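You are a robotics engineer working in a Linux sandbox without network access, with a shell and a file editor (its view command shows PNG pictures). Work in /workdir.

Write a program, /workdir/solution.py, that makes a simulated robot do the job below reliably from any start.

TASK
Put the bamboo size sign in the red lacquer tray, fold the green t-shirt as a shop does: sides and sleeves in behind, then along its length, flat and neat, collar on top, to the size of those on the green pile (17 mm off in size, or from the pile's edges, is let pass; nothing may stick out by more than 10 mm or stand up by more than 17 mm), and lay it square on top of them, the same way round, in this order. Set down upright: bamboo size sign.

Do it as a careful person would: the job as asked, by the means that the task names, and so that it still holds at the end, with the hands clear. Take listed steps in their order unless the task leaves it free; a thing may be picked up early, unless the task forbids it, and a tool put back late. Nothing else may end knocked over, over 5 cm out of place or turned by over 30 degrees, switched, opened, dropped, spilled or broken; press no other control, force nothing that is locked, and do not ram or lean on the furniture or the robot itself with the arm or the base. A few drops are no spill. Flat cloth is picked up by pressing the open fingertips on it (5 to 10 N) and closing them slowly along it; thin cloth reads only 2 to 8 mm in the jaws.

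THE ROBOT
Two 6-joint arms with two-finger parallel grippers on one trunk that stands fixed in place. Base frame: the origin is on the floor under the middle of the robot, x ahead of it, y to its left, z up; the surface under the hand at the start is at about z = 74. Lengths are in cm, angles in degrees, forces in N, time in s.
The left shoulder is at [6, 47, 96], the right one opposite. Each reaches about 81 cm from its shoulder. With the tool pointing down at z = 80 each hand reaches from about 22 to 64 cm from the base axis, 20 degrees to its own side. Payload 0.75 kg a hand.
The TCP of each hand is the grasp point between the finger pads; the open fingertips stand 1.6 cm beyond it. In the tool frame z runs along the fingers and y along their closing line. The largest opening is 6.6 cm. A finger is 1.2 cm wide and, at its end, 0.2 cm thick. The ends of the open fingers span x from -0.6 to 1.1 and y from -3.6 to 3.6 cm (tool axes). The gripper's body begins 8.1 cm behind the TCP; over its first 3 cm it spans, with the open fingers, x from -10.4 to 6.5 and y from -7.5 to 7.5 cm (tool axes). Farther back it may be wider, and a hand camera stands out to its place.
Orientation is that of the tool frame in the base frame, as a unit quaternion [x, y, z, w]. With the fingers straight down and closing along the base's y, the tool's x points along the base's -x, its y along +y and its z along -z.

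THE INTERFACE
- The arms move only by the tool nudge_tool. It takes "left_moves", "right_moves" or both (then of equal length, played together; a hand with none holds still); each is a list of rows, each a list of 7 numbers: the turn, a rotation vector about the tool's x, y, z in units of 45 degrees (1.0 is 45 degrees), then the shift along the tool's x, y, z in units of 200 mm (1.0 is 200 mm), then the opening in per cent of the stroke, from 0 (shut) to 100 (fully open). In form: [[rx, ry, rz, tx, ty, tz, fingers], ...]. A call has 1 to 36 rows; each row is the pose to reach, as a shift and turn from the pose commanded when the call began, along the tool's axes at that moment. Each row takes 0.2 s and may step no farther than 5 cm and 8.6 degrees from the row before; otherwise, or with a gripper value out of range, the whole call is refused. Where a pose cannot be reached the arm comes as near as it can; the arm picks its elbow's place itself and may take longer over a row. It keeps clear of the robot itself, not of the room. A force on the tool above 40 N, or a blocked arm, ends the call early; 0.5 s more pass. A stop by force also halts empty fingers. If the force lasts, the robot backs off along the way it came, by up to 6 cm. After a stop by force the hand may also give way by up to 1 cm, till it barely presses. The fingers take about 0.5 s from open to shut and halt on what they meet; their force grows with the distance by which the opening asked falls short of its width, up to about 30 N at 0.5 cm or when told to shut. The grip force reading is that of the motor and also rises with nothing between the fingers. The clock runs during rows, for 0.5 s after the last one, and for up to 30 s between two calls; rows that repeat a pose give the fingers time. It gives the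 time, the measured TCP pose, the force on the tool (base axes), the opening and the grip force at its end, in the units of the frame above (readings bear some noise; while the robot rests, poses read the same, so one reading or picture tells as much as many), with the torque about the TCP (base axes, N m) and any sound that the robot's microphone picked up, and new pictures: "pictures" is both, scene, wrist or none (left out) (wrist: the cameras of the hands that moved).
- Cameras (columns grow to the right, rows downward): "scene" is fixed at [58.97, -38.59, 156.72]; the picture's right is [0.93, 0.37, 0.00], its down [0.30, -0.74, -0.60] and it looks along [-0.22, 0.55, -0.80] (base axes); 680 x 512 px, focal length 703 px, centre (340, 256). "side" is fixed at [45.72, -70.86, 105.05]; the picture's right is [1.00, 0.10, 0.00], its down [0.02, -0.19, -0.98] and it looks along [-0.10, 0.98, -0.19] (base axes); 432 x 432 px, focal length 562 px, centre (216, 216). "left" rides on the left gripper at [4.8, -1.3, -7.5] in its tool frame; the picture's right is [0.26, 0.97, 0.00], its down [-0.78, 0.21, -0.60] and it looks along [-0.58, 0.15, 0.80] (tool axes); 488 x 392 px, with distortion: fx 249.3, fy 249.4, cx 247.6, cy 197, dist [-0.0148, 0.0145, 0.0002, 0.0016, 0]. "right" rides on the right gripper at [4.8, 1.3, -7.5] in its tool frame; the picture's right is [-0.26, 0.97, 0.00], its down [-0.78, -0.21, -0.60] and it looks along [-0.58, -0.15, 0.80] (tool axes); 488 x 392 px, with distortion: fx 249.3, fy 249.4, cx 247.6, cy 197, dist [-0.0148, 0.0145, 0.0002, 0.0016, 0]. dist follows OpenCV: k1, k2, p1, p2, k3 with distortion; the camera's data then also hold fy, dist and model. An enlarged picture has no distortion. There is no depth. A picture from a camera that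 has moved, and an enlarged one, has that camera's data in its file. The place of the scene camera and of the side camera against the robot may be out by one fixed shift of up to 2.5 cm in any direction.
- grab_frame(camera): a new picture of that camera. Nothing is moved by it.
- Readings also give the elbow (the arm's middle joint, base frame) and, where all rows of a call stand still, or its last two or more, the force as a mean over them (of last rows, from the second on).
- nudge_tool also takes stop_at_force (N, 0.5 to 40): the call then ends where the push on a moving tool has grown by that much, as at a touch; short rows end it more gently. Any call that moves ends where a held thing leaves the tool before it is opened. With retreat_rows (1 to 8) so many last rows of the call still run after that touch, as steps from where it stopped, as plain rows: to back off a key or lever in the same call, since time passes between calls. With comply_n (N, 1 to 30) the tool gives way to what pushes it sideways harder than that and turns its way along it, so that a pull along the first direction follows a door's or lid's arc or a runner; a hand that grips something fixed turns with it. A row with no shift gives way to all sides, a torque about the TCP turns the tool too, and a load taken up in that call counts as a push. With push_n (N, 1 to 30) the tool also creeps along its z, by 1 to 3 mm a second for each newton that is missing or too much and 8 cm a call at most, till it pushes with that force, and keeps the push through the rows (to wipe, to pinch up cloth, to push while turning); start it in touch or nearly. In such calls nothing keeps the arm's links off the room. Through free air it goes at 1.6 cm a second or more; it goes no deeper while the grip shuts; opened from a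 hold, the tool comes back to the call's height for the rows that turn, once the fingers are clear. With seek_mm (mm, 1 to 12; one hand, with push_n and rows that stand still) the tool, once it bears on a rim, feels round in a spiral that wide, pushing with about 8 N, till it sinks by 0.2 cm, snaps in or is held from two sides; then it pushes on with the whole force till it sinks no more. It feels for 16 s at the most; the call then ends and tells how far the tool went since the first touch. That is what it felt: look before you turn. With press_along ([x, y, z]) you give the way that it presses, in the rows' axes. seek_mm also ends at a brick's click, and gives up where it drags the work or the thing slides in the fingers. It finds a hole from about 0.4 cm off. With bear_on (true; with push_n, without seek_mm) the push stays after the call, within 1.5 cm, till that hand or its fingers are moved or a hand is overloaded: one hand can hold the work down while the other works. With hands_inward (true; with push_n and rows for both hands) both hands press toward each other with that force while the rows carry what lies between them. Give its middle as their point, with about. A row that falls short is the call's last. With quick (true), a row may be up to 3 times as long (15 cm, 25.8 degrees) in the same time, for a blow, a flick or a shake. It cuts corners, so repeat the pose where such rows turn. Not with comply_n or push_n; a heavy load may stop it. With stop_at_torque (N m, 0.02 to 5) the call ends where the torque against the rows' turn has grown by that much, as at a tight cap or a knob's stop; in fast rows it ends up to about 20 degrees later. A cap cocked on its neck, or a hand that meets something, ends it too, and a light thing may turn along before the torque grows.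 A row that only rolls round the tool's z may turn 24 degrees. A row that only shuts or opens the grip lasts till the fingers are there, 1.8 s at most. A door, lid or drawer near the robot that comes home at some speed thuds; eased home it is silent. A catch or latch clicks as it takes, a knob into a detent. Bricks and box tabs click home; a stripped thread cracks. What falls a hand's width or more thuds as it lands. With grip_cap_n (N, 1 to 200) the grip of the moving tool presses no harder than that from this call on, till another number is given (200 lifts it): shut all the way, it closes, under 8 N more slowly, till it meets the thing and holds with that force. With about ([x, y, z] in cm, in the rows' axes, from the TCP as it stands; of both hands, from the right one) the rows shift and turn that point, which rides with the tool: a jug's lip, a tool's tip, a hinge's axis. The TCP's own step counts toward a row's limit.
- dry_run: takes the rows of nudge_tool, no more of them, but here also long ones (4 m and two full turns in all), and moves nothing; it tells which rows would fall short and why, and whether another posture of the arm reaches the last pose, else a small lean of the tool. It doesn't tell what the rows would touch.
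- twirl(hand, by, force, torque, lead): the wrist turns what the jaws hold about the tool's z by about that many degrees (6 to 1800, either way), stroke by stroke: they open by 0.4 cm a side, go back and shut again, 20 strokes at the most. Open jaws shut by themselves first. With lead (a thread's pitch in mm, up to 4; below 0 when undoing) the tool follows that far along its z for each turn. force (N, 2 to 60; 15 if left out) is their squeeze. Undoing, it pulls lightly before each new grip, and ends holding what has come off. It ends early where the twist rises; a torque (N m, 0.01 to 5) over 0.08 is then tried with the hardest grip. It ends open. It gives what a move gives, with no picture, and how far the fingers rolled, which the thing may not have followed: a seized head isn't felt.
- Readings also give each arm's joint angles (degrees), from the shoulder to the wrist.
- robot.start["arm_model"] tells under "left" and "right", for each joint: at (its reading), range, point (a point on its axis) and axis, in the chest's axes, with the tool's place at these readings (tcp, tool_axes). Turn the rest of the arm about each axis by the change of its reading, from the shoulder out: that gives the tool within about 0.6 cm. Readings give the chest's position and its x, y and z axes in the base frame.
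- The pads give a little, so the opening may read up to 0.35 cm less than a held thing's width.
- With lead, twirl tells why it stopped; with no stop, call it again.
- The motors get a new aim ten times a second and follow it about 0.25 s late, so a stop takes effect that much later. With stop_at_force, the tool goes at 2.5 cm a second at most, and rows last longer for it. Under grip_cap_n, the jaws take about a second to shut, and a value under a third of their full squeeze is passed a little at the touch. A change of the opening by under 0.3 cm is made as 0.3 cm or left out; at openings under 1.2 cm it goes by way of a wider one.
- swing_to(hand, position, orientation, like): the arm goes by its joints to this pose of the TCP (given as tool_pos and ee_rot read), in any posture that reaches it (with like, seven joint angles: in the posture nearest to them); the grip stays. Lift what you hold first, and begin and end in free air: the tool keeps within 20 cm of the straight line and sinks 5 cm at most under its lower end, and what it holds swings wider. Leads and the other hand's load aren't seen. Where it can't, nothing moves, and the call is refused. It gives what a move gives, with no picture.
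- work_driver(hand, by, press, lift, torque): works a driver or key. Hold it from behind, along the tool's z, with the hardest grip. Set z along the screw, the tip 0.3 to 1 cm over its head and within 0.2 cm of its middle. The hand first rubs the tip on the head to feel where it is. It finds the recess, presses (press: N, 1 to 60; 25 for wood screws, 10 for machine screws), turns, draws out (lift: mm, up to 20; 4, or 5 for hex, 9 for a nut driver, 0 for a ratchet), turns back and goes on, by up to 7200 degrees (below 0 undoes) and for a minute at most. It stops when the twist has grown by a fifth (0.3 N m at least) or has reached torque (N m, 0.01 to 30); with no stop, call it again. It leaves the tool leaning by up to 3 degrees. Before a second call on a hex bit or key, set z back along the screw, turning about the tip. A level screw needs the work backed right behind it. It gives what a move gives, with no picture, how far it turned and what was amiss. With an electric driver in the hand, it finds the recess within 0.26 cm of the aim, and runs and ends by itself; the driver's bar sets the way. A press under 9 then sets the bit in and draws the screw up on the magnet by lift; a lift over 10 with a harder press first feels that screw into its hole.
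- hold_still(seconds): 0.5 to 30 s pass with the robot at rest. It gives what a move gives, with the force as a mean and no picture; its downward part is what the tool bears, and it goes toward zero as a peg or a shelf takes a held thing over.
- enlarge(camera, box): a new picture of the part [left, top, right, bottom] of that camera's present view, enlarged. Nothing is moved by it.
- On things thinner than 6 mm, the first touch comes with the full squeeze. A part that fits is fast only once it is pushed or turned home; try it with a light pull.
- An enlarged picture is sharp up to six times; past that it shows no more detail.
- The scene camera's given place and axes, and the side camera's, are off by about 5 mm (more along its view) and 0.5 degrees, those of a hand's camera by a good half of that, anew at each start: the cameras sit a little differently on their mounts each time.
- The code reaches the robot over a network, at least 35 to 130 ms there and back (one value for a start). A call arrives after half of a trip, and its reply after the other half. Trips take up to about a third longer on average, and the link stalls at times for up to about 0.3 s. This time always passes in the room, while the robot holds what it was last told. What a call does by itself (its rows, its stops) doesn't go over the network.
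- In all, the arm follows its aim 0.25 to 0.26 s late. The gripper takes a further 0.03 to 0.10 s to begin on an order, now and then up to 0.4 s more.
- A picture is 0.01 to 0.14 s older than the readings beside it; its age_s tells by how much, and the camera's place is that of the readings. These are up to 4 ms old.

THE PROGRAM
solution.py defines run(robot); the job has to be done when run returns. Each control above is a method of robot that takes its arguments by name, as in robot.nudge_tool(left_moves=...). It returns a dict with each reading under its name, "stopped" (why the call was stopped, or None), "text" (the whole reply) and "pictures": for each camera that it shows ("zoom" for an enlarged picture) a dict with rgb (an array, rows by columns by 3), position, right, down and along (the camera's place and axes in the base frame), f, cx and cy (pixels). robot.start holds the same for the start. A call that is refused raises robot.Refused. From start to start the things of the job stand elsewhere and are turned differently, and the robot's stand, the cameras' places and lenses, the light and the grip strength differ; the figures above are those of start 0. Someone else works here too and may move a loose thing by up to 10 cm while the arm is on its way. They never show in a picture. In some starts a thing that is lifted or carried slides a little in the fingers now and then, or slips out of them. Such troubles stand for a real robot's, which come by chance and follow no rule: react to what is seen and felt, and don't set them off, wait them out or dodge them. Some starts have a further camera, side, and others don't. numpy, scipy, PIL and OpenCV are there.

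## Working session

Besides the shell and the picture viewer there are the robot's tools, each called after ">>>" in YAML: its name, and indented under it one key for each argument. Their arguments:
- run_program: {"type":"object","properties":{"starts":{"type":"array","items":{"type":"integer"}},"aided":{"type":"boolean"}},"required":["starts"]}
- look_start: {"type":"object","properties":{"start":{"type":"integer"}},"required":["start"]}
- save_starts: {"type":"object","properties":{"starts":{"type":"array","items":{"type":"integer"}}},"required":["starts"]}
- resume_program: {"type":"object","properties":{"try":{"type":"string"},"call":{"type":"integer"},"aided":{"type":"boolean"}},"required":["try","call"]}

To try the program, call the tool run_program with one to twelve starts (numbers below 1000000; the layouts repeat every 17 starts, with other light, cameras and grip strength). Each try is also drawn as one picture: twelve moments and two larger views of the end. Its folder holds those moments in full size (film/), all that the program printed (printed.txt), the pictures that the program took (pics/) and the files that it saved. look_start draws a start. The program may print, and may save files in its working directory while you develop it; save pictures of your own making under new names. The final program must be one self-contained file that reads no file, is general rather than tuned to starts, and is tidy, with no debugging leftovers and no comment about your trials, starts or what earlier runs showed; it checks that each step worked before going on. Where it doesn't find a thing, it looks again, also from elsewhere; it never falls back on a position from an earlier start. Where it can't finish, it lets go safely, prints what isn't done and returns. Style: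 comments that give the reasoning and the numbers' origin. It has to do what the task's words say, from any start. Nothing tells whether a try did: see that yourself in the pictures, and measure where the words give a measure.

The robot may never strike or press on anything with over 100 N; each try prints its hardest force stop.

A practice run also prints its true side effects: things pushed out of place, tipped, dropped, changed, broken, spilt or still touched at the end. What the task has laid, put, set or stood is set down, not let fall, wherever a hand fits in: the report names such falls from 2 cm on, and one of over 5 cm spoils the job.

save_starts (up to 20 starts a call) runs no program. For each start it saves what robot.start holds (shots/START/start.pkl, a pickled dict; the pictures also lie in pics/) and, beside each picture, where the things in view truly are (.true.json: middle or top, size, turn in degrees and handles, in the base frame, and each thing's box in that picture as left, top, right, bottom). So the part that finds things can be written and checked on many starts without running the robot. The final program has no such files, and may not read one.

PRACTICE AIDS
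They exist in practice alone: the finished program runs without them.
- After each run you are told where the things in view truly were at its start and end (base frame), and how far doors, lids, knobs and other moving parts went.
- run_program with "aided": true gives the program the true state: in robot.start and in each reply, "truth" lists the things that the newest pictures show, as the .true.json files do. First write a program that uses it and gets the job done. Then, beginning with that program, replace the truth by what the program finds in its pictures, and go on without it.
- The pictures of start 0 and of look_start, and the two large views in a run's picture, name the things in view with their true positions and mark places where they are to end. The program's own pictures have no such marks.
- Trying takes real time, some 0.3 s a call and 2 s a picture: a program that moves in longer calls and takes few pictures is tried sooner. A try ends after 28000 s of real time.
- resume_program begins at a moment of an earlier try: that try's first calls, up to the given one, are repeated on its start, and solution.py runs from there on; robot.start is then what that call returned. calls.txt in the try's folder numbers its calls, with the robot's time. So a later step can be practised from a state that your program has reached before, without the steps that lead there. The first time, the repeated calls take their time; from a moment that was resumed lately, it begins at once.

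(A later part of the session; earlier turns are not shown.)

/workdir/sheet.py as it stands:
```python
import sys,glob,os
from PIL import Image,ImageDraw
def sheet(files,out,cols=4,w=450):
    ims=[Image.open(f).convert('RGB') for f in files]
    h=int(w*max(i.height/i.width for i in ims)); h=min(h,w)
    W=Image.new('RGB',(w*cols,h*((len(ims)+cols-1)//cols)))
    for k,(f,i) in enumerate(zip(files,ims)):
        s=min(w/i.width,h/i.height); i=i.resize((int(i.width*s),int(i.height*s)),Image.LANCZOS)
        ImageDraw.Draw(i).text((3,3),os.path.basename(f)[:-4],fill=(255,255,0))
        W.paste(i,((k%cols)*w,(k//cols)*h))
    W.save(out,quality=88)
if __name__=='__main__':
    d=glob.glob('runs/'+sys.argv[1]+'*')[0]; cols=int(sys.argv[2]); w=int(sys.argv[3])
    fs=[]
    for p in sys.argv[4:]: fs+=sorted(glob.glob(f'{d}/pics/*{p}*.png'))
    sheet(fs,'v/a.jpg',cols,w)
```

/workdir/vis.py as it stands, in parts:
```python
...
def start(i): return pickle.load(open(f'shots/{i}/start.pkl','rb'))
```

View /workdir/v/a.jpg

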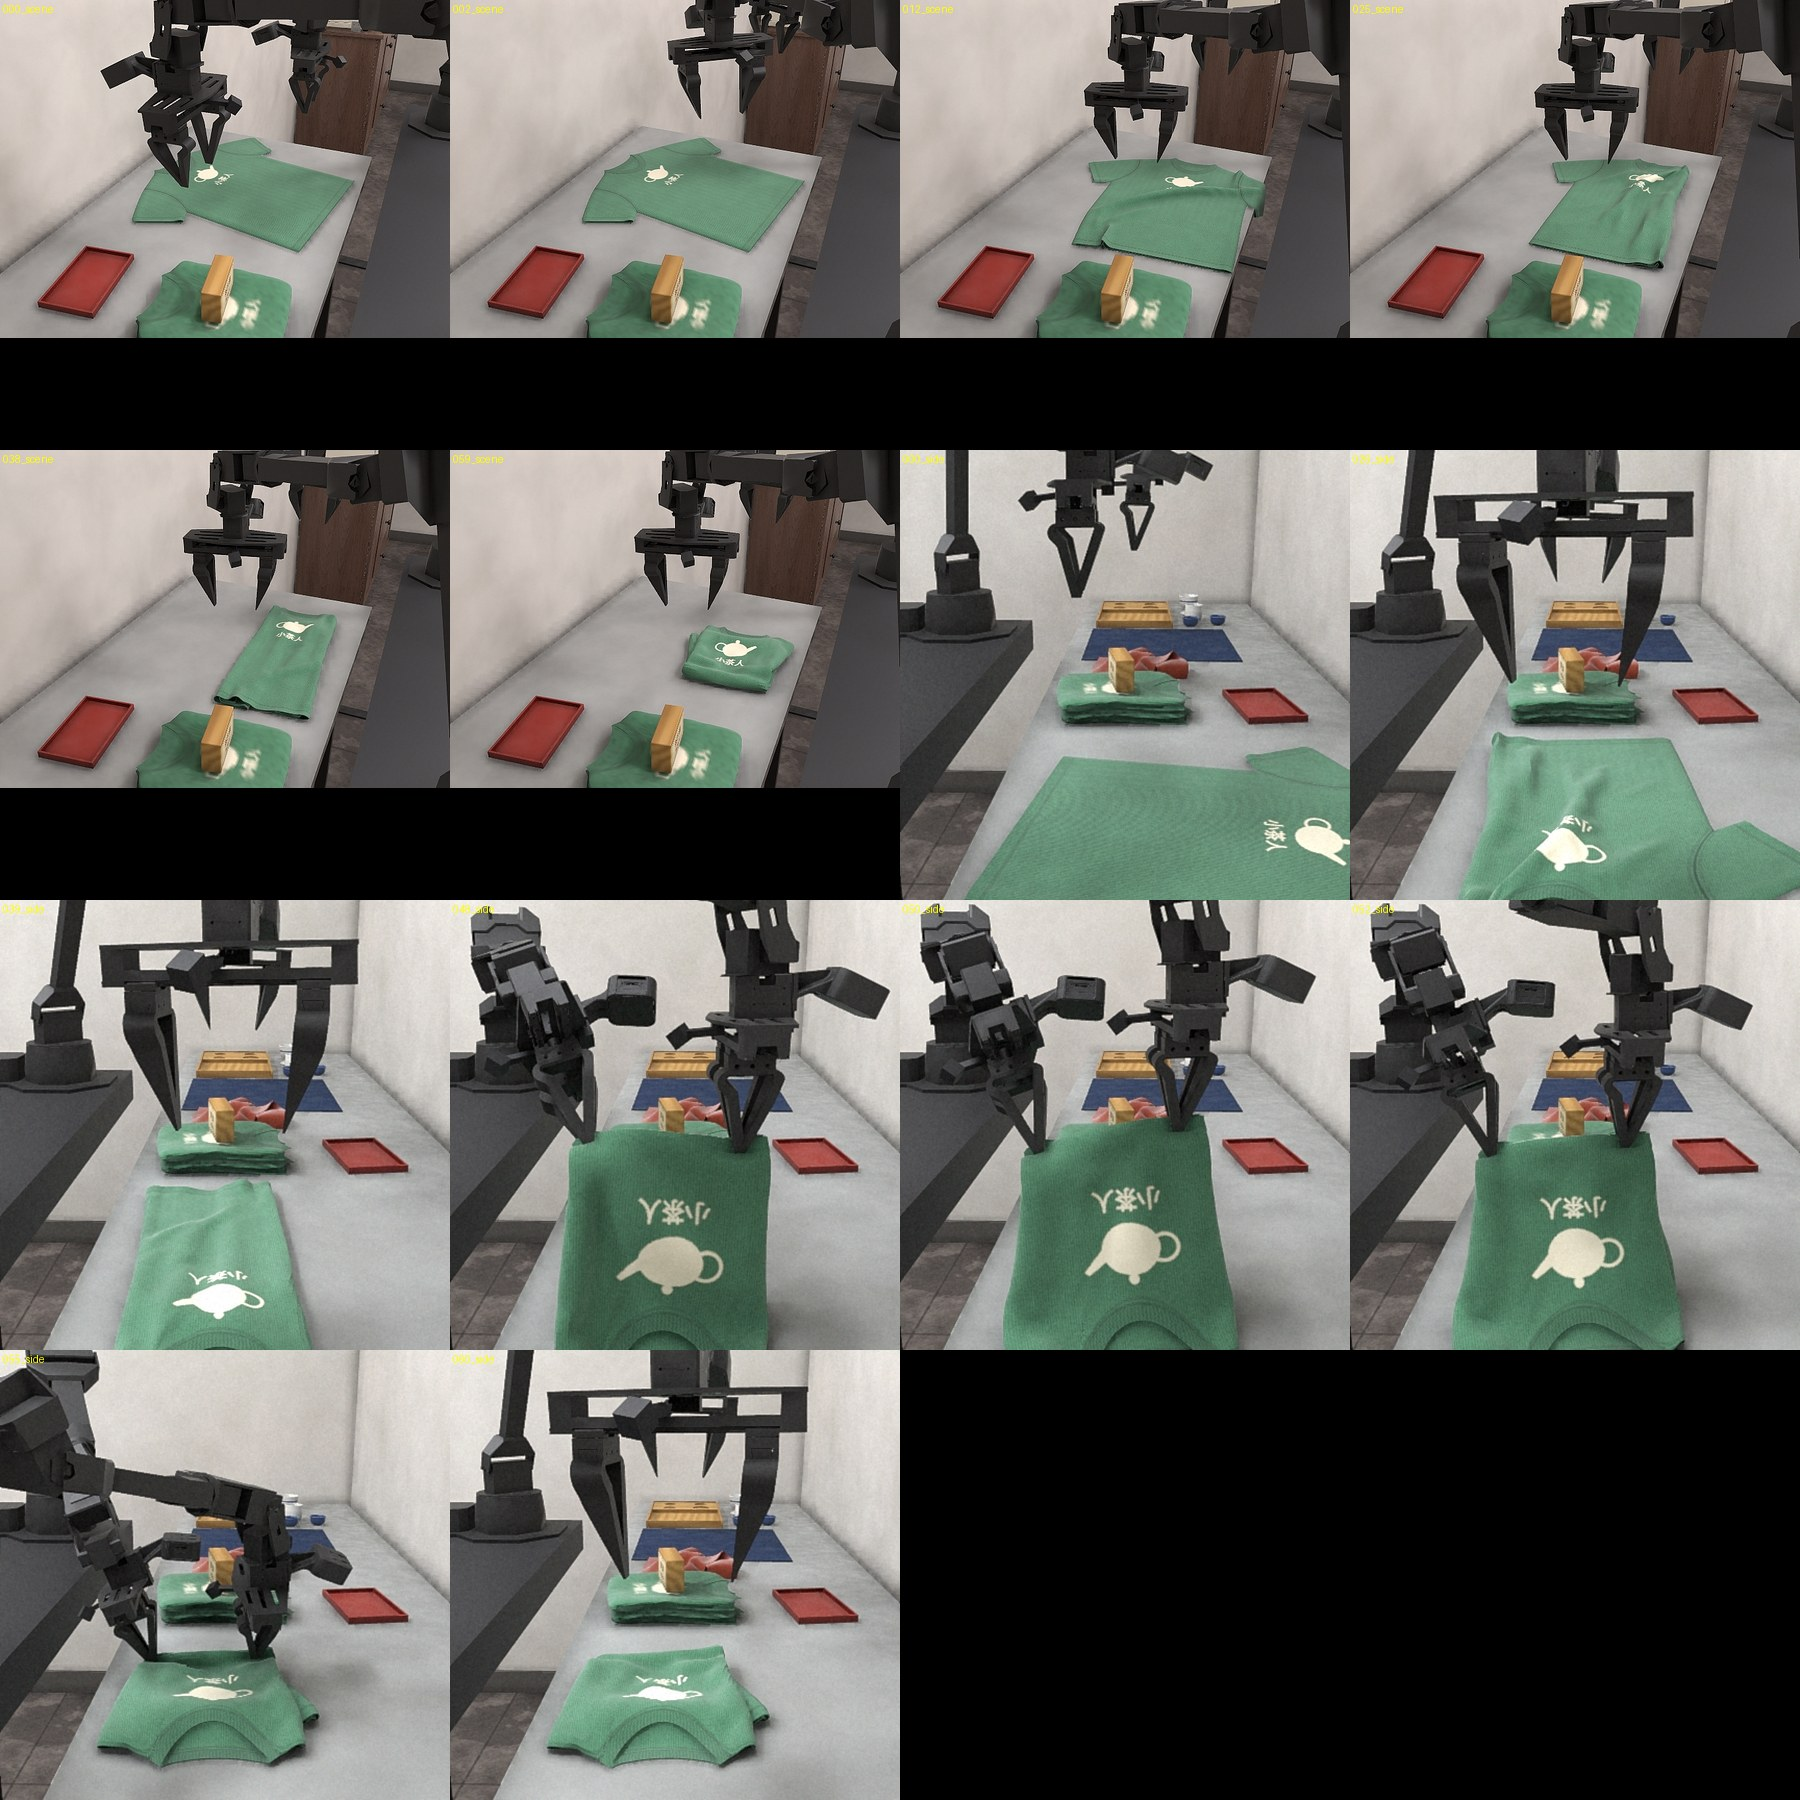

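```bash
cd /workdir && cat runs/006_start44/log.txt | cut -c1-220; cat runs/006_start44/printed.txt
```

```text
[1] look t=1.8 stop=None
    l p=[ 36.01  14.27 105.36] d=[ 0.01  0.27 -0.24] dr=[ 0.3 -0.1  0.5] F=[-6.0, 5.4, -4.1] w=6.61 g=0.1
    r p=[ 38.17 -30.05 105.51] d=[ 0.17 -0.05 -0.09] dr=[ 0.5  0.1 -0.5] F=[6.3, 4.1, 2.0] w=6.61 g=0.0
SHIRT {'own_corners': [[30.7, 7.8, 74.2], [25.6, -25.1, 74.2], [58.4, -38.8, 74.2], [66.2, 11.0, 74.3]], 'neck': [71.1, -15.3, 74.2], 'top_z': 74.9, 'lies_open': 1.0}
SHIRT {'own_corners': [[30.7, 7.8, 74.2], [25.6, -25.1, 74.2], [58.4, -38.8, 74.2], [66.2, 11.0, 74.3]], 'neck': [71.1, -15.3, 74.2], 'top_z': 74.9, 'lies_open': 1.0}
[5] over t=4.9 stop=None
    l p=[37.2   1.2  75.93] d=[0.45 0.05 0.53] dr=[ 0.2 -0.7  0.1] F=[0.9, -1.0, 2.0] w=0.0 g=19.6
    r p=[ 58.79 -25.09  75.88] d=[-0.14  0.47  0.48] dr=[ 0.4  0.4 -0.2] F=[-7.5, -2.3, 3.3] w=0.0 g=17.9
[6] turn t=12.3 stop=None
    l p=[51.68  6.99 75.76] d=[-0.19 -0.62  0.37] dr=[-0.2 -0.4 -0.2] F=[-2.6, 0.4, 6.9] w=0.0 g=19.4
    r p=[ 30.23 -18.34  75.9 ] d=[1.23 0.16 0.5 ] dr=[ 1.3 -1.1 -0.1] F=[6.1, 1.5, 7.2] w=0.0 g=17.6
[7] up t=13.3 stop=None
    l p=[51.25  7.8  79.24] d=[-0.62  0.19 -2.15] dr=[ 1.6  1.5 -0.1] F=[4.6, -4.5, -4.3] w=0.0 g=19.3
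    r p=[ 29.03 -18.97  80.68] d=[ 0.03 -0.47 -0.72] dr=[-0.4  0.5  0.3] F=[1.3, 0.4, -3.6] w=0.0 g=18.1
[8] park t=15.3 stop=None
    l p=[39.9  17.64 98.77] d=[-0.1  -0.36 -0.83] dr=[0.6 0.2 0.3] F=[6.3, -7.4, 1.5] w=6.58 g=0.0
    r p=[ 39.73 -34.26  98.37] d=[-0.27 -0.26 -1.23] dr=[ 0.3  1.1 -0.1] F=[-0.1, 0.3, -4.1] w=6.58 g=0.1
[9] swing t=16.1 stop=None
    l p=[39.88 17.87 98.66] d=[-0.12 -0.13 -0.94] dr=[ 0.8  0.7 -0.2] F=[3.2, -1.8, 1.2] w=6.58 g=0.0
[10] swing t=17.0 stop=None
    r p=[ 39.68 -34.3   98.76] d=[-0.32 -0.3  -0.84] dr=[-0.2  1.3  0. ] F=[-5.1, -2.0, -3.1] w=6.58 g=0.2
SHIRT {'own_corners': [[54.2, 15.4, 74.2], [23.5, 11.3, 74.2], [22.4, -21.7, 68.3], [66.6, -18.2, 74.2]], 'neck': [41.8, -28.1, 74.2], 'top_z': 76.2, 'lies_open': 0.96}
[14] over t=19.4 stop=None
    l p=[30.82  9.52 76.51] d=[ 0.2   0.26 -0.29] dr=[ 0.6  0.4 -0.3] F=[0.1, -1.5, 1.6] w=3.3 g=0.0
    r p=[ 33.23 -26.67  76.59] d=[ 0.05 -0.02 -0.21] dr=[-0.3  0.3  0.2] F=[0.5, 0.7, 2.8] w=3.25 g=0.1
[15] press t=20.8 stop=None
    l p=[30.95  9.26 75.68] d=[0.52 0.29 0.78] dr=[-0.1 -0.1  0.4] F=[-3.5, 8.2, 21.2] w=3.28 g=0.0
    r p=[ 33.45 -26.55  75.87] d=[0.32 0.08 0.97] dr=[ 0.1 -0.4  0.2] F=[-6.8, -6.6, 36.0] w=3.36 g=2.1
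[16] close t=22.6 stop=stopped in row 2 (right hand): the held thing left the tool; the commanded pose is now the measured one
    l p=[31.05  8.86 75.71] d=[ 0.62 -0.11  0.81] dr=[-0.8 -0.5  0.3] F=[1.3, -2.4, 3.8] w=2.38 g=0.1
    r p=[ 33.46 -26.36  75.87] d=[0.33 0.27 0.97] dr=[ 0.2 -0.6  0.2] F=[-0.9, -0.4, 4.0] w=2.21 g=1.0
   TEXT ["left joints allow a turn about the tool's z of: [140.0, -200.0]", "right joints allow a turn about the tool's z of: [230.0, -120.0]", 'stopped in row 2 (right hand): the held thing left the tool; the commanded 
[17] close t=28.4 stop=None
    l p=[31.09  8.86 75.74] d=[0.04 0.   0.03] dr=[ 0.  -0.2  0. ] F=[0.9, -1.9, 1.3] w=0.36 g=24.8
    r p=[ 33.44 -26.27  75.92] d=[-0.02  0.09  0.05] dr=[0.4 0.1 0.2] F=[0.2, 1.3, 1.4] w=0.42 g=3.1
[18] fold t=34.0 stop=None
    l p=[28.52  9.76 76.31] d=[ 0.31  0.07 -0.49] dr=[ 0.6  0.1 -0.2] F=[3.8, -7.3, -3.2] w=0.36 g=24.8
    r p=[ 31.05 -27.45  76.59] d=[ 0.2  -0.03 -0.21] dr=[-0.1  0.2  0. ] F=[4.0, 2.4, -3.1] w=0.25 g=25.2
[19] release t=37.3 stop=None
    l p=[28.11 10.38 82.87] d=[-0.1   0.69 -0.93] dr=[ 1.4  0.6 -0. ] F=[0.3, 0.5, -3.4] w=2.91 g=0.0
    r p=[ 30.44 -27.92  83.08] d=[-0.41 -0.5  -0.72] dr=[-0.5  0.8  0. ] F=[-0.5, 0.1, -4.2] w=2.94 g=0.0
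[20] park t=38.9 stop=None
    l p=[39.69 18.06 98.48] d=[-0.31  0.06 -1.12] dr=[ 0.8  1.  -0.1] F=[-0.2, -1.1, -3.8] w=6.61 g=0.0
    r p=[ 39.36 -34.23  98.91] d=[-0.64 -0.23 -0.69] dr=[0.1 0.7 0. ] F=[-3.1, -0.6, -2.9] w=6.61 g=0.1
SHIRT {'own_corners': [[53.1, 14.6, 74.2], [31.4, 12.3, 74.2], [43.9, -21.0, 74.1], [63.2, -19.8, 74.2]], 'neck': [38.5, -29.0, 74.2], 'top_z': 76.5, 'lies_open': 0.78}
[25] over t=41.2 stop=None
    l p=[45.13 10.49 77.5 ] d=[ 0.02 -0.26  0.7 ] dr=[-0.2 -0.4  0.3] F=[0.4, 0.3, 2.0] w=3.33 g=0.0
    r p=[ 46.45 -25.41  76.77] d=[-0.2  -0.2  -0.03] dr=[-0.1  0.7 -0.4] F=[-5.0, -3.6, 2.0] w=3.33 g=0.1
[26] press t=43.1 stop=None
    l p=[45.16 10.51 75.72] d=[ 0.09 -0.51  0.82] dr=[-0.4 -0.6 -0.2] F=[-0.8, -1.0, 5.1] w=3.33 g=0.1
    r p=[ 47.14 -25.06  75.89] d=[ 0.26 -0.04  0.99] dr=[ 0.2 -0.4 -0.2] F=[-3.2, -2.3, 13.9] w=3.3 g=1.4
[27] press t=44.3 stop=None
    l p=[45.21 10.48 75.7 ] d=[ 0.14 -0.54  1.19] dr=[-0.6 -0.7 -0.2] F=[-4.5, 2.8, 10.6] w=3.3 g=0.0
    r p=[ 47.16 -25.05  75.89] d=[ 0.28 -0.03  0.99] dr=[ 0.4 -0.6 -0.2] F=[-4.7, -1.6, 13.2] w=3.3 g=1.6
[28] close t=48.3 stop=None
    l p=[45.36 10.45 75.72] d=[ 0.29 -0.57  1.21] dr=[-0.7 -0.9 -0.2] F=[-5.8, 4.5, 9.3] w=0.34 g=25.0
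    r p=[ 47.38 -24.89  75.86] d=[0.5  0.13 0.96] dr=[ 0.6 -1.  -0.2] F=[-3.7, -2.0, 10.6] w=0.31 g=24.5
[29] fold t=53.9 stop=None
    l p=[44.66 11.08 76.81] d=[-0.42 -0.27  0.01] dr=[-0.2 -0.  -0.3] F=[-8.1, 5.5, 2.4] w=0.34 g=25.4
    r p=[ 46.08 -25.66  76.77] d=[-0.6   0.15 -0.03] dr=[0.3 0.3 0.3] F=[-7.2, -3.1, 1.9] w=0.31 g=25.0
[30] release t=56.7 stop=None
    l p=[44.34 11.35 82.45] d=[-0.74 -0.   -1.35] dr=[ 1.1  1.5 -0.3] F=[-0.7, -1.5, -3.8] w=2.97 g=0.0
    r p=[ 46.03 -25.97  82.45] d=[-0.65 -0.16 -1.35] dr=[-0.5  1.5  0.2] F=[-0.7, 0.6, -4.0] w=2.97 g=0.1
[31] park t=58.1 stop=None
    l p=[40.2  17.63 98.95] d=[ 0.2  -0.37 -0.65] dr=[ 0.3  0.5 -0.8] F=[5.8, -6.7, 1.2] w=6.55 g=0.0
    r p=[ 40.35 -33.84  99.03] d=[ 0.35  0.16 -0.57] dr=[0.3 0.1 0.3] F=[7.2, 2.2, 1.9] w=6.61 g=0.0
SHIRT {'own_corners': [[38.8, 13.9, 74.2], [33.2, 12.7, 74.1], [44.6, -20.7, 74.1], [34.5, -20.5, 74.4]], 'neck': [39.6, -29.1, 74.2], 'top_z': 76.3, 'lies_open': 0.5}
[36] over t=62.2 stop=None
    l p=[30.77 -7.36 76.57] d=[ 0.12  0.22 -0.11] dr=[ 0.6 -0.3 -0.1] F=[-3.1, 13.7, 3.4] w=4.17 g=0.4
    r p=[44.24 -6.54 76.93] d=[ 0.04 -0.11  0.13] dr=[0.1 0.  0.2] F=[-3.8, -3.4, 1.7] w=4.26 g=0.0
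[37] press t=63.6 stop=None
    l p=[31.16 -8.03 76.19] d=[ 0.64 -0.21  1.41] dr=[-0.4 -1.   0.1] F=[-2.7, 10.9, 11.9] w=4.17 g=0.0
    r p=[44.41 -6.35 76.07] d=[ 0.25 -0.03  1.17] dr=[ 0.6 -0.5  0.2] F=[-6.0, -7.4, 12.1] w=4.26 g=0.1
[38] close t=67.0 stop=None
    l p=[31.14 -8.41 76.16] d=[ 0.62 -0.59  1.38] dr=[-1.2 -1.3 -0.3] F=[0.8, 1.2, 8.4] w=0.48 g=24.8
    r p=[44.55 -6.16 76.07] d=[0.39 0.16 1.17] dr=[ 0.7 -0.9 -0.2] F=[-4.2, -4.8, 10.7] w=0.73 g=16.1
[39] lift t=70.7 stop=None
    l p=[ 31.94 -21.3   93.67] d=[ 0.11  0.16 -0.36] dr=[ 0.7 -0.2 -0.1] F=[2.7, -4.9, 1.2] w=0.42 g=25.2
    r p=[ 45.49 -21.34  93.48] d=[ 0.02  0.04 -1.12] dr=[-0.5  1.  -0.3] F=[7.8, 5.1, -0.9] w=0.73 g=16.0
SHIRT {'own_corners': [[42.5, -16.7, 74.2], [34.0, -19.1, 74.2], [40.3, -20.2, 76.3], [34.5, -23.4, 77.4]], 'neck': [39.8, -27.7, 74.2], 'top_z': 93.8, 'lies_open': 0.15}
[41] fwd t=71.8 stop=None
    l p=[ 31.44 -17.5   91.77] d=[-0.07  0.29 -2.47] dr=[2.1 0.6 0.1] F=[0.4, -1.2, -3.9] w=0.42 g=25.4
    r p=[ 44.63 -17.74  94.33] d=[-0.5  -0.3  -0.27] dr=[-0.1  0.5  0.1] F=[-7.0, -6.9, -1.2] w=0.73 g=15.9
SHIRT {'own_corners': [[45.3, -16.6, 74.1], [35.3, -18.8, 74.2], [40.4, -19.2, 74.1], [35.8, -20.7, 76.9]], 'neck': [42.2, -26.1, 74.2], 'top_z': 94.1, 'lies_open': 0.16}
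[43] fwd t=73.1 stop=None
    l p=[ 31.23 -14.13  90.57] d=[ 0.02  0.02 -0.97] dr=[0.4 0.1 0.2] F=[3.8, -11.1, -0.2] w=0.42 g=24.8
    r p=[ 44.73 -14.05  91.66] d=[-0.07 -0.55 -0.09] dr=[-0.2  0.4 -0. ] F=[-7.3, -7.2, -1.1] w=0.73 g=15.5
SHIRT {'own_corners': [[45.4, -16.6, 74.6], [35.3, -18.7, 74.1], [40.5, -19.2, 74.1], [35.5, -19.7, 75.9]], 'neck': [41.8, -25.7, 74.2], 'top_z': 91.3, 'lies_open': 0.2}
[45] lay t=76.1 stop=None
    l p=[29.78  2.17 77.13] d=[-0.02 -0.21 -0.35] dr=[ 0.6 -0.1 -0.7] F=[2.7, -8.2, -1.7] w=0.39 g=24.7
    r p=[43.54  3.01 77.76] d=[ 0.15 -0.14  0.21] dr=[-0.2 -0.2 -0.1] F=[1.2, 3.1, 1.5] w=0.7 g=15.2
SHIRT {'own_corners': [[44.3, -12.6, 74.2], [32.0, -14.1, 74.1], [38.4, -13.1, 74.5], [33.4, -11.4, 75.8]], 'neck': [38.7, -17.5, 74.2], 'top_z': 77.3, 'lies_open': 0.31}
[47] release t=83.1 stop=None
    l p=[29.57  2.95 83.23] d=[-0.23  0.57 -1.25] dr=[1.6 0.  0.1] F=[0.1, 0.3, -5.1] w=2.94 g=0.1
    r p=[43.22  2.7  82.49] d=[-0.17 -0.45 -2.06] dr=[-1.8  1.2 -0.2] F=[4.4, 4.7, -3.9] w=3.0 g=0.1
[48] park t=85.9 stop=None
    l p=[39.74 18.05 99.22] d=[-0.26  0.05 -0.38] dr=[0.1 0.3 0.2] F=[-4.4, 2.5, -3.6] w=6.61 g=0.1
    r p=[ 40.26 -34.08  99.22] d=[ 0.26 -0.08 -0.38] dr=[ 0.5  0.5 -0.6] F=[5.7, 2.6, 0.6] w=6.61 g=0.1
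SHIRT {'own_corners': [[44.3, -12.6, 74.2], [32.1, -14.1, 74.1], [38.4, -13.1, 74.4], [33.4, -11.4, 75.7]], 'neck': [38.7, -17.5, 74.2], 'top_z': 77.4, 'lies_open': 0.32}
```

```bash
cd /workdir && cat e1.py e2.py; python3 - <<'E'
from sheet import sheet
import glob
fs=[]
for r in ['002_start0','003_start0','003_start6','003_start7']:
    f=sorted(glob.glob(f'runs/{r}/film/*.png')); fs+=f[1::2]
sheet(fs,'v/a.jpg',6,320)
E
```

```text
def job(b):
    print(os.getcwd())
    r=b.r
    for c,box in (('scene',[260,105,440,250]),('side',[130,200,280,300]),('scene',[380,280,510,400])):
        b.note('zoom',r.enlarge(camera=c,box=box))
    d=r.dry_run(right_moves=[[0,0,0,-1,0,0,100],[0,0,0,-3,0,0,100]]); print(d['text'])
    # pinch on the right fold line near the hem, closing across y
    R=ori(0)
    b.go('above',right=([30,-15.7,80],R,60),left=([35,45,100],R,100),hold=2)
    print(b.last['text'])
    b.pic('right','side')
    for z in (77,76.3,75.8,75.3,74.8):
        b.go('down',right=([30,-15.7,z],R,60),hold=2,speed=5)
    b.pic('right','side')
    b.go('close',right=(None,None,0),n=10,hold=2)
    b.pic('right','side','scene')
    b.go('lift',right=([30,-15.7,80],),hold=2,speed=8)
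    b.pic('right','side','scene')
    b.go('lift',right=([30,-12,88],),hold=2,speed=8)
    b.pic('right','side','scene')
    b.go('lay',right=[([30,-9,83],),([30,-15.7,77],)],hold=2,speed=8)
    b.pic('right','side','scene')
    b.go('open',right=(None,None,50),n=4,hold=2)
    b.go('up',right=([30,-15.7,90],),hold=2,speed=10)
    b.pic('right','side','scene')
    print(b.truth)
    b.go('above',right=[([42,-15.7,82],R,40),([42,-15.7,76.5],R,40)],hold=2)
    b.go('push',right=(None,None,40),n=5,push_n=6)
    print(b.last['text'])
    b.go('push close',right=(None,None,0),n=8,push_n=6)
    b.go('none',right=(None,),n=2)
    b.go('lift',right=([42,-12,95],),hold=2,speed=8)
    b.pic('right','side','scene')
def under(b,H,S,out,yl,yr):
    G={'left':(H,lean('left',at(H,73),yl,yl)),'right':(S,lean('right',at(S,73),yr,yr))}
    pinch(b,G)
    up=[(-1,4),(-6,12),(-15,18)]
    follow(b,'lift',{h:[G[h][0]+u*out+z*UP for u,z in up] for h in G},{'left':yl,'right':yr})
    snap(b)
    follow(b,'lay',{h:[G[h][0]+u*out+z*UP for u,z in [(-16,14),(-7,4.5)]] for h in G},{'left':yl,'right':yr})
    snap(b)
    follow(b,'lay',{h:[G[h][0]+u*out+z*UP for u,z in [(-2,2),(3,1)]] for h in G},{'left':yl,'right':yr})
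    release(b); park(b)
    return snap(b)
def expA(b):
    O,a,l,c=shirt(b)
    under(b,O+7*a-9.5*l,O+38*a-9.5*l,-l,-30,ang(a)+10)
def expB(b):
    O,a,l,c=shirt(b)
    C=O+22*a
    L=O+5*a+13*l; Rr=O+37*a-15*l
    G={'left':(L,ori(0)),'right':(Rr,lean('right',at(Rr,73),30,30))}
    pinch(b,G)
    for part in ([0,-15,-30,-45],[-60,-75,-90]):
        follow(b,'rot',{h:[C+A(0,-4,0)*min(1,-t/30)+Rz(t)@(G[h][0]-C)+.8*UP for t in part] for h in G},{'left':[t for t in part],'right':[30+t for t in part]})
        snap(b)
    release(b); park(b)
    O,a,l,c=snap(b)
    under(b,O+5*a-9.5*l,O+38*a-9.5*l,-l,ang(a),ang(a)+180)
def expC(b):
    O,a,l,c=shirt(b)
    L=O+36.5*a+14.5*l; Rr=O+3*a+14.5*l
    G={'left':(L,lean('left',at(L,73),-10,-10)),'right':(Rr,lean('right',at(Rr,73),60,60))}
    pinch(b,G)
    d=np.linalg.norm(L-Rr)/2; M=(L+Rr)/2; t0=ang(a)
    def seg(K,tag):
        follow(b,tag,{'left':[m+d*dirv(t) for m,t in K],'right':[m-d*dirv(t) for m,t in K]},{'left':[-10+(t-t0) for m,t in K],'right':[60+(t-t0)*.5 for m,t in K]},speed=14)
        snap(b)
    seg([(M+5*UP,t0),(A(43,0,100),t0+10),(A(40,-5,117),30),(A(28,-8,117),90)],'lift')
    seg([(A(23,-8,115),90),(A(28,-8,108),90),(A(42,-8,95),90)],'lay')
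    seg([(A(56,-8,81),90)],'lay')
    seg([(A(52,-8,79),90),(A(49,-8,76),90)],'fold')
    release(b); park(b); snap(b,'scene','side','right')
def job(b):
    b.truth=b.r.start['truth']
    k=thing(b,'lacquer tray')['centre'][:2]
    {(62.0,36.7):expA,(64.4,30.9):expB,(58.5,34.1):expC}[tuple(k)](b)
```

View /workdir/v/a.jpg

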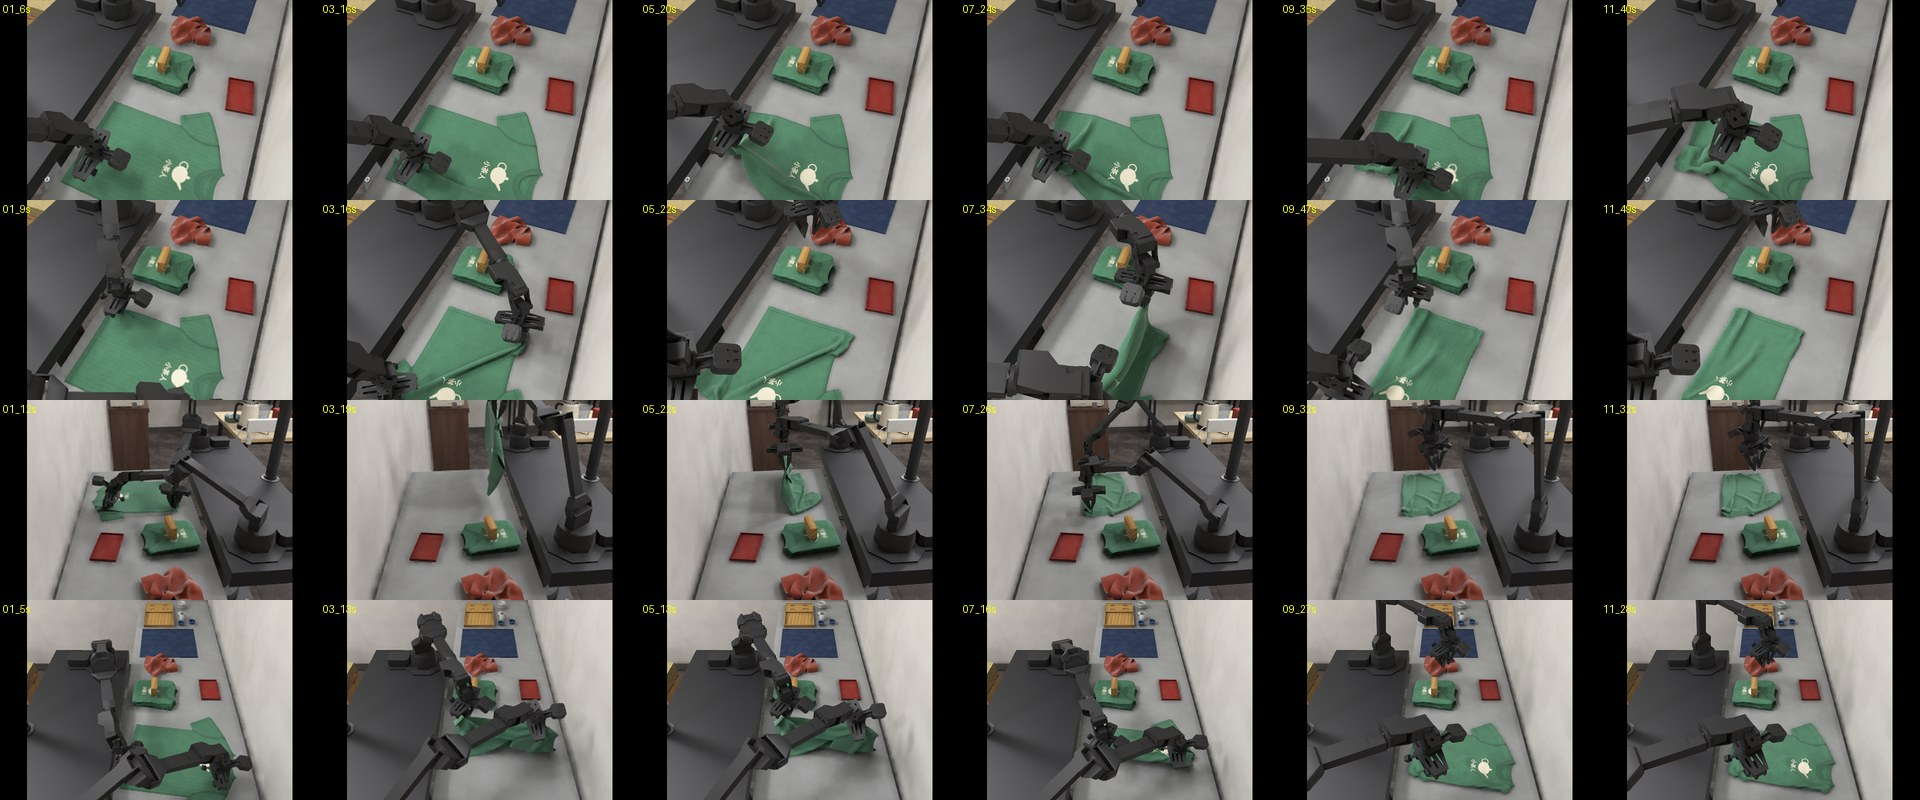

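```bash
cd /workdir && python3 sheet.py 006_start44 6 330 left right
```

```text
(no output)
```

View /workdir/v/a.jpg

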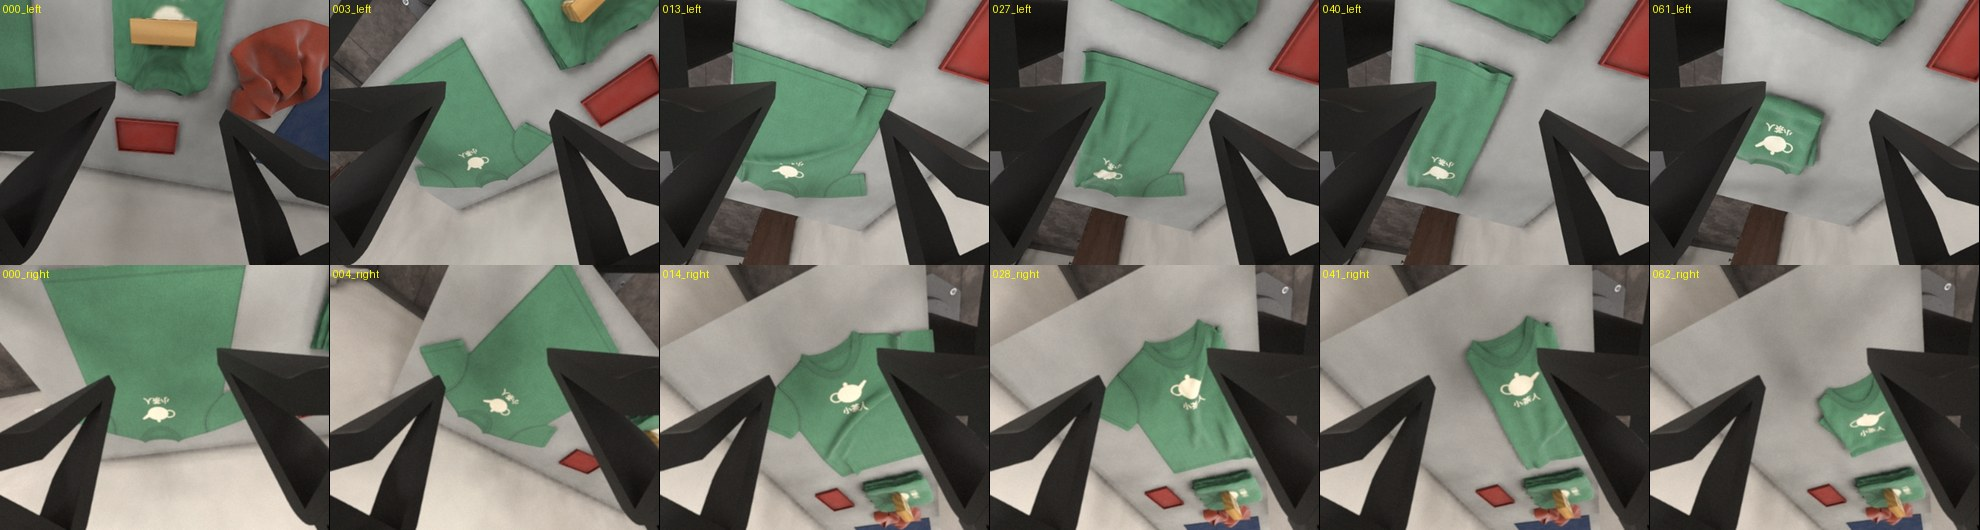

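```bash
cd /workdir && cat > t1.py <<'E'
from vis import *
import glob,os
from sheet import sheet
ids=sorted(int(os.path.basename(d)) for d in glob.glob('shots/*'))
ims=[]
for i in ids:
    s=start(i)
    for c in ('scene','right'):
        rgb=s['pictures'][c]['rgb'].astype(np.float32); b=cv2.GaussianBlur(rgb,(0,0),1)
        g=(b[...,1]-np.maximum(b[...,0],b[...,2]))/(b[...,1]+10)
        gr=(b[...,1]-b[...,0])/(b[...,1]+10)
        m=g>.08
        print(i,c,rgb.shape,'green',np.median(rgb[m],0),np.percentile(g[m],[5,50,95]).round(2),np.percentile(gr[m],[5,50,95]).round(2),'other',np.percentile(g[~m],[50,95,99]).round(2),np.percentile(gr[~m],[50,95]).round(2))
sheet([f'shots/{i}/pics/000_scene.png' for i in ids[:36]],'v/a.jpg',6,330)
E
python3 t1.py
```

```text
0 scene (512, 680, 3) green [ 89. 138. 110.] [0.17 0.19 0.2 ] [0.29 0.33 0.34] other [-0.01  0.01  0.04] [0.01 0.08]
0 right (392, 488, 3) green [ 75. 113.  86.] [0.18 0.22 0.23] [0.23 0.31 0.32] other [-0.04 -0.01  0.02] [-0.04 -0.01]
1 scene (512, 680, 3) green [ 89. 126.  96.] [0.16 0.22 0.25] [0.16 0.27 0.32] other [-0.03 -0.01 -0.  ] [-0.03 -0.01]
1 right (392, 488, 3) green [ 80. 119.  87.] [0.2  0.25 0.26] [0.21 0.31 0.32] other [-0.03  0.    0.04] [-0.03  0.  ]
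2 scene (512, 680, 3) green [ 94. 143. 106.] [0.21 0.24 0.25] [0.24 0.32 0.33] other [-0.    0.01  0.04] [-0.    0.05]
2 right (392, 488, 3) green [ 99. 144. 106.] [0.22 0.25 0.25] [0.25 0.3  0.31] other [-0.04 -0.02  0.02] [-0.04 -0.02]
3 scene (512, 680, 3) green [ 95. 143. 119.] [0.14 0.16 0.17] [0.27 0.31 0.32] other [-0.03 -0.01  0.01] [-0.01  0.04]
3 right (392, 488, 3) green [102. 154. 125.] [0.15 0.18 0.19] [0.26 0.32 0.33] other [-0.01  0.03  0.05] [0.   0.04]
4 scene (512, 680, 3) green [ 88. 137. 108.] [0.17 0.2  0.2 ] [0.28 0.34 0.35] other [-0.    0.02  0.04] [0.02 0.05]
4 right (392, 488, 3) green [ 85. 126.  98.] [0.17 0.21 0.22] [0.23 0.31 0.32] other [-0.03  0.02  0.05] [-0.03  0.02]
5 scene (512, 680, 3) green [ 84. 125. 103.] [0.13 0.16 0.19] [0.22 0.29 0.35] other [-0.    0.01  0.03] [0.01 0.04]
5 right (392, 488, 3) green [ 77. 122. 102.] [0.13 0.16 0.17] [0.29 0.34 0.35] other [-0.03  0.01  0.04] [0.04 0.07]
6 scene (512, 680, 3) green [ 85. 121.  99.] [0.12 0.17 0.2 ] [0.17 0.27 0.33] other [-0.02  0.01  0.03] [-0.02  0.01]
6 right (392, 488, 3) green [ 79. 120.  95.] [0.16 0.19 0.2 ] [0.24 0.32 0.33] other [-0.02  0.01  0.04] [-0.02  0.01]
7 scene (512, 680, 3) green [ 76. 116.  91.] [0.17 0.2  0.21] [0.24 0.32 0.33] other [-0.01  0.01  0.03] [-0.    0.02]
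7 right (392, 488, 3) green [ 86. 131. 102.] [0.17 0.2  0.21] [0.25 0.32 0.34] other [-0.01  0.02  0.05] [-0.01  0.02]
8 scene (512, 680, 3) green [ 79. 116.  92.] [0.14 0.19 0.21] [0.19 0.3  0.33] other [-0.01  0.01  0.03] [-0.01  0.02]
8 right (392, 488, 3) green [ 79. 121.  94.] [0.18 0.21 0.21] [0.27 0.32 0.33] other [-0.02  0.01  0.03] [-0.02  0.01]
9 scene (512, 680, 3) green [ 88. 141. 115.] [0.15 0.17 0.19] [0.29 0.35 0.36] other [-0.01  0.02  0.03] [0.04 0.16]
9 right (392, 488, 3) green [ 79. 127. 105.] [0.14 0.16 0.17] [0.31 0.36 0.37] other [-0.01  0.01  0.03] [0.04 0.07]
10 scene (512, 680, 3) green [ 94. 139. 109.] [0.13 0.2  0.22] [0.16 0.3  0.34] other [-0.02  0.01  0.02] [-0.02  0.01]
10 right (392, 488, 3) green [ 78. 124.  99.] [0.16 0.19 0.2 ] [0.29 0.34 0.35] other [0.01 0.04 0.06] [0.03 0.06]
11 scene (512, 680, 3) green [ 97. 150. 120.] [0.17 0.19 0.2 ] [0.29 0.34 0.35] other [-0.01  0.02  0.04] [0.02 0.07]
11 right (392, 488, 3) green [ 81. 120.  92.] [0.19 0.22 0.22] [0.25 0.31 0.32] other [-0.03  0.01  0.04] [-0.03  0.01]
12 scene (512, 680, 3) green [113. 158. 127.] [0.14 0.19 0.24] [0.15 0.26 0.33] other [-0.02  0.    0.02] [-0.02  0.  ]
12 right (392, 488, 3) green [ 96. 143. 108.] [0.18 0.23 0.24] [0.21 0.31 0.32] other [-0.02  0.    0.03] [-0.02  0.  ]
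13 scene (512, 680, 3) green [ 84. 131. 100.] [0.19 0.22 0.23] [0.26 0.33 0.34] other [0.   0.02 0.05] [0.02 0.05]
13 right (392, 488, 3) green [ 86. 124.  92.] [0.22 0.24 0.24] [0.24 0.29 0.3 ] other [-0.06 -0.03  0.01] [-0.06 -0.03]
14 scene (512, 680, 3) green [113. 166. 133.] [0.16 0.19 0.21] [0.24 0.3  0.31] other [-0.02  0.    0.04] [-0.02  0.04]
14 right (392, 488, 3) green [ 94. 143. 116.] [0.15 0.18 0.19] [0.27 0.32 0.33] other [-0.01  0.02  0.04] [-0.01  0.02]
15 scene (512, 680, 3) green [ 99. 145. 111.] [0.2  0.22 0.23] [0.24 0.3  0.3 ] other [-0.04 -0.03  0.  ] [-0.04  0.07]
15 right (392, 488, 3) green [ 87. 123.  93.] [0.19 0.23 0.23] [0.21 0.27 0.29] other [-0.07 -0.03  0.02] [-0.07 -0.03]
16 scene (512, 680, 3) green [ 78. 118.  96.] [0.12 0.17 0.2 ] [0.19 0.31 0.35] other [-0.01  0.01  0.02] [-0.    0.03]
16 right (392, 488, 3) green [ 79. 120.  92.] [0.16 0.22 0.22] [0.2  0.32 0.33] other [-0.02  0.    0.03] [-0.02  0.  ]
17 scene (512, 680, 3) green [109. 163. 131.] [0.17 0.19 0.2 ] [0.27 0.31 0.32] other [-0.02  0.    0.04] [-0.01  0.12]
17 right (392, 488, 3) green [ 99. 140. 108.] [0.19 0.21 0.22] [0.23 0.28 0.29] other [-0.07 -0.05  0.01] [-0.07 -0.05]
18 scene (512, 680, 3) green [ 92. 127. 103.] [0.13 0.17 0.21] [0.17 0.26 0.31] other [-0.04 -0.01  0.01] [-0.04 -0.01]
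18 right (392, 488, 3) green [ 87. 129. 101.] [0.17 0.2  0.21] [0.24 0.3  0.31] other [-0.04  0.    0.04] [-0.04  0.  ]
19 scene (512, 680, 3) green [ 78. 106.  85.] [0.13 0.18 0.2 ] [0.15 0.25 0.27] other [-0.06 -0.03 -0.02] [-0.06 -0.03]
19 right (392, 488, 3) green [ 79. 114.  87.] [0.2  0.22 0.22] [0.23 0.28 0.29] other [-0.07 -0.04  0.  ] [-0.07 -0.04]
22 scene (512, 680, 3) green [ 91. 138. 113.] [0.15 0.17 0.18] [0.27 0.32 0.33] other [-0.02 -0.    0.01] [-0.01  0.02]
22 right (392, 488, 3) green [102. 157. 129.] [0.15 0.17 0.18] [0.28 0.34 0.34] other [-0.    0.02  0.05] [0.01 0.05]
24 scene (512, 680, 3) green [ 93. 138. 106.] [0.19 0.22 0.22] [0.23 0.31 0.32] other [-0.02 -0.01  0.02] [-0.02  0.  ]
24 right (392, 488, 3) green [ 88. 133. 104.] [0.16 0.2  0.21] [0.23 0.32 0.33] other [-0.02  0.02  0.05] [-0.02  0.02]
25 scene (512, 680, 3) green [ 80. 113.  95.] [0.12 0.15 0.17] [0.21 0.27 0.31] other [-0.04 -0.02 -0.  ] [-0.03 -0.01]
25 right (392, 488, 3) green [ 79. 122. 100.] [0.15 0.17 0.18] [0.29 0.33 0.34] other [-0.01  0.    0.01] [-0.01  0.02]
27 scene (512, 680, 3) green [ 88. 136. 110.] [0.16 0.18 0.2 ] [0.27 0.34 0.35] other [0.   0.02 0.05] [0.03 0.08]
27 right (392, 488, 3) green [101. 158. 125.] [0.16 0.2  0.21] [0.26 0.34 0.36] other [0.02 0.04 0.06] [0.02 0.05]
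29 scene (512, 680, 3) green [ 85. 112.  85.] [0.16 0.22 0.25] [0.16 0.22 0.28] other [-0.09 -0.07 -0.02] [-0.09 -0.07]
29 right (392, 488, 3) green [ 86. 118.  88.] [0.19 0.24 0.25] [0.19 0.26 0.27] other [-0.09 -0.05  0.01] [-0.09 -0.05]
30 scene (512, 680, 3) green [ 86. 132. 108.] [0.15 0.17 0.18] [0.27 0.32 0.33] other [-0.02 -0.    0.02] [0.01 0.07]
30 right (392, 488, 3) green [ 75. 118. 100.] [0.12 0.14 0.15] [0.3  0.34 0.35] other [-0.04 -0.01  0.03] [0.01 0.04]
33 scene (512, 680, 3) green [ 96. 151. 129.] [0.12 0.13 0.15] [0.32 0.34 0.35] other [-0.05 -0.03  0.01] [0.03 0.09]
33 right (392, 488, 3) green [ 93. 155. 135.] [0.11 0.12 0.13] [0.35 0.38 0.39] other [-0.05 -0.02  0.05] [0.07 0.11]
34 scene (512, 680, 3) green [ 93. 135.  98.] [0.22 0.25 0.27] [0.23 0.29 0.3 ] other [-0.05 -0.03 -0.  ] [-0.05 -0.02]
34 right (392, 488, 3) green [ 84. 125.  93.] [0.21 0.24 0.25] [0.24 0.31 0.32] other [-0.03 -0.01  0.02] [-0.03 -0.01]
39 scene (512, 680, 3) green [ 95. 138. 109.] [0.15 0.19 0.23] [0.18 0.29 0.33] other [-0.03 -0.01  0.02] [-0.03 -0.01]
39 right (392, 488, 3) green [ 75. 114.  90.] [0.15 0.19 0.2 ] [0.23 0.31 0.33] other [-0.03  0.    0.04] [-0.03  0.  ]
42 scene (512, 680, 3) green [ 77. 114.  87.] [0.15 0.22 0.24] [0.18 0.3  0.33] other [-0.01  0.01  0.03] [-0.01  0.01]
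42 right (392, 488, 3) green [66. 98. 74.] [0.19 0.22 0.24] [0.24 0.3  0.31] other [-0.04 -0.01  0.01] [-0.04 -0.01]
44 scene (512, 680, 3) green [101. 139. 113.] [0.14 0.18 0.21] [0.18 0.25 0.31] other [-0.05 -0.02  0.  ] [-0.05 -0.02]
44 right (392, 488, 3) green [ 91. 134. 101.] [0.19 0.22 0.23] [0.23 0.3  0.31] other [-0.04 -0.01  0.03] [-0.04 -0.01]
50 scene (512, 680, 3) green [ 77. 111.  87.] [0.14 0.19 0.23] [0.17 0.28 0.33] other [-0.02 -0.    0.02] [-0.02 -0.  ]
50 right (392, 488, 3) green [ 86. 128.  99.] [0.18 0.22 0.22] [0.24 0.31 0.32] other [-0.02  0.01  0.04] [-0.02  0.01]
51 scene (512, 680, 3) green [ 84. 120.  92.] [0.15 0.22 0.24] [0.16 0.28 0.32] other [-0.05 -0.02  0.01] [-0.05 -0.02]
51 right (392, 488, 3) green [ 76. 114.  87.] [0.2  0.22 0.23] [0.25 0.31 0.32] other [-0.03  0.    0.03] [-0.03  0.  ]
56 scene (512, 680, 3) green [ 94. 139. 108.] [0.19 0.21 0.22] [0.25 0.3  0.31] other [-0.03 -0.02  0.01] [-0.03  0.11]
56 right (392, 488, 3) green [ 90. 131. 102.] [0.18 0.21 0.21] [0.24 0.3  0.3 ] other [-0.05 -0.02  0.02] [-0.05 -0.02]
68 scene (512, 680, 3) green [ 75. 119.  92.] [0.17 0.21 0.22] [0.23 0.34 0.35] other [0.   0.03 0.06] [0.02 0.09]
68 right (392, 488, 3) green [ 94. 138. 106.] [0.19 0.21 0.22] [0.24 0.3  0.31] other [-0.04 -0.01  0.03] [-0.04 -0.01]
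73 scene (512, 680, 3) green [ 77. 120.  93.] [0.13 0.2  0.23] [0.17 0.32 0.36] other [-0.    0.03  0.04] [0.01 0.03]
73 right (392, 488, 3) green [ 90. 133. 100.] [0.19 0.23 0.24] [0.21 0.31 0.32] other [-0.02  0.01  0.04] [-0.02  0.01]
85 scene (512, 680, 3) green [ 73. 109.  85.] [0.13 0.21 0.23] [0.16 0.31 0.34] other [-0.02  0.    0.03] [-0.02  0.  ]
85 right (392, 488, 3) green [ 77. 117.  90.] [0.19 0.21 0.22] [0.26 0.32 0.33] other [-0.02  0.01  0.04] [-0.02  0.01]
```

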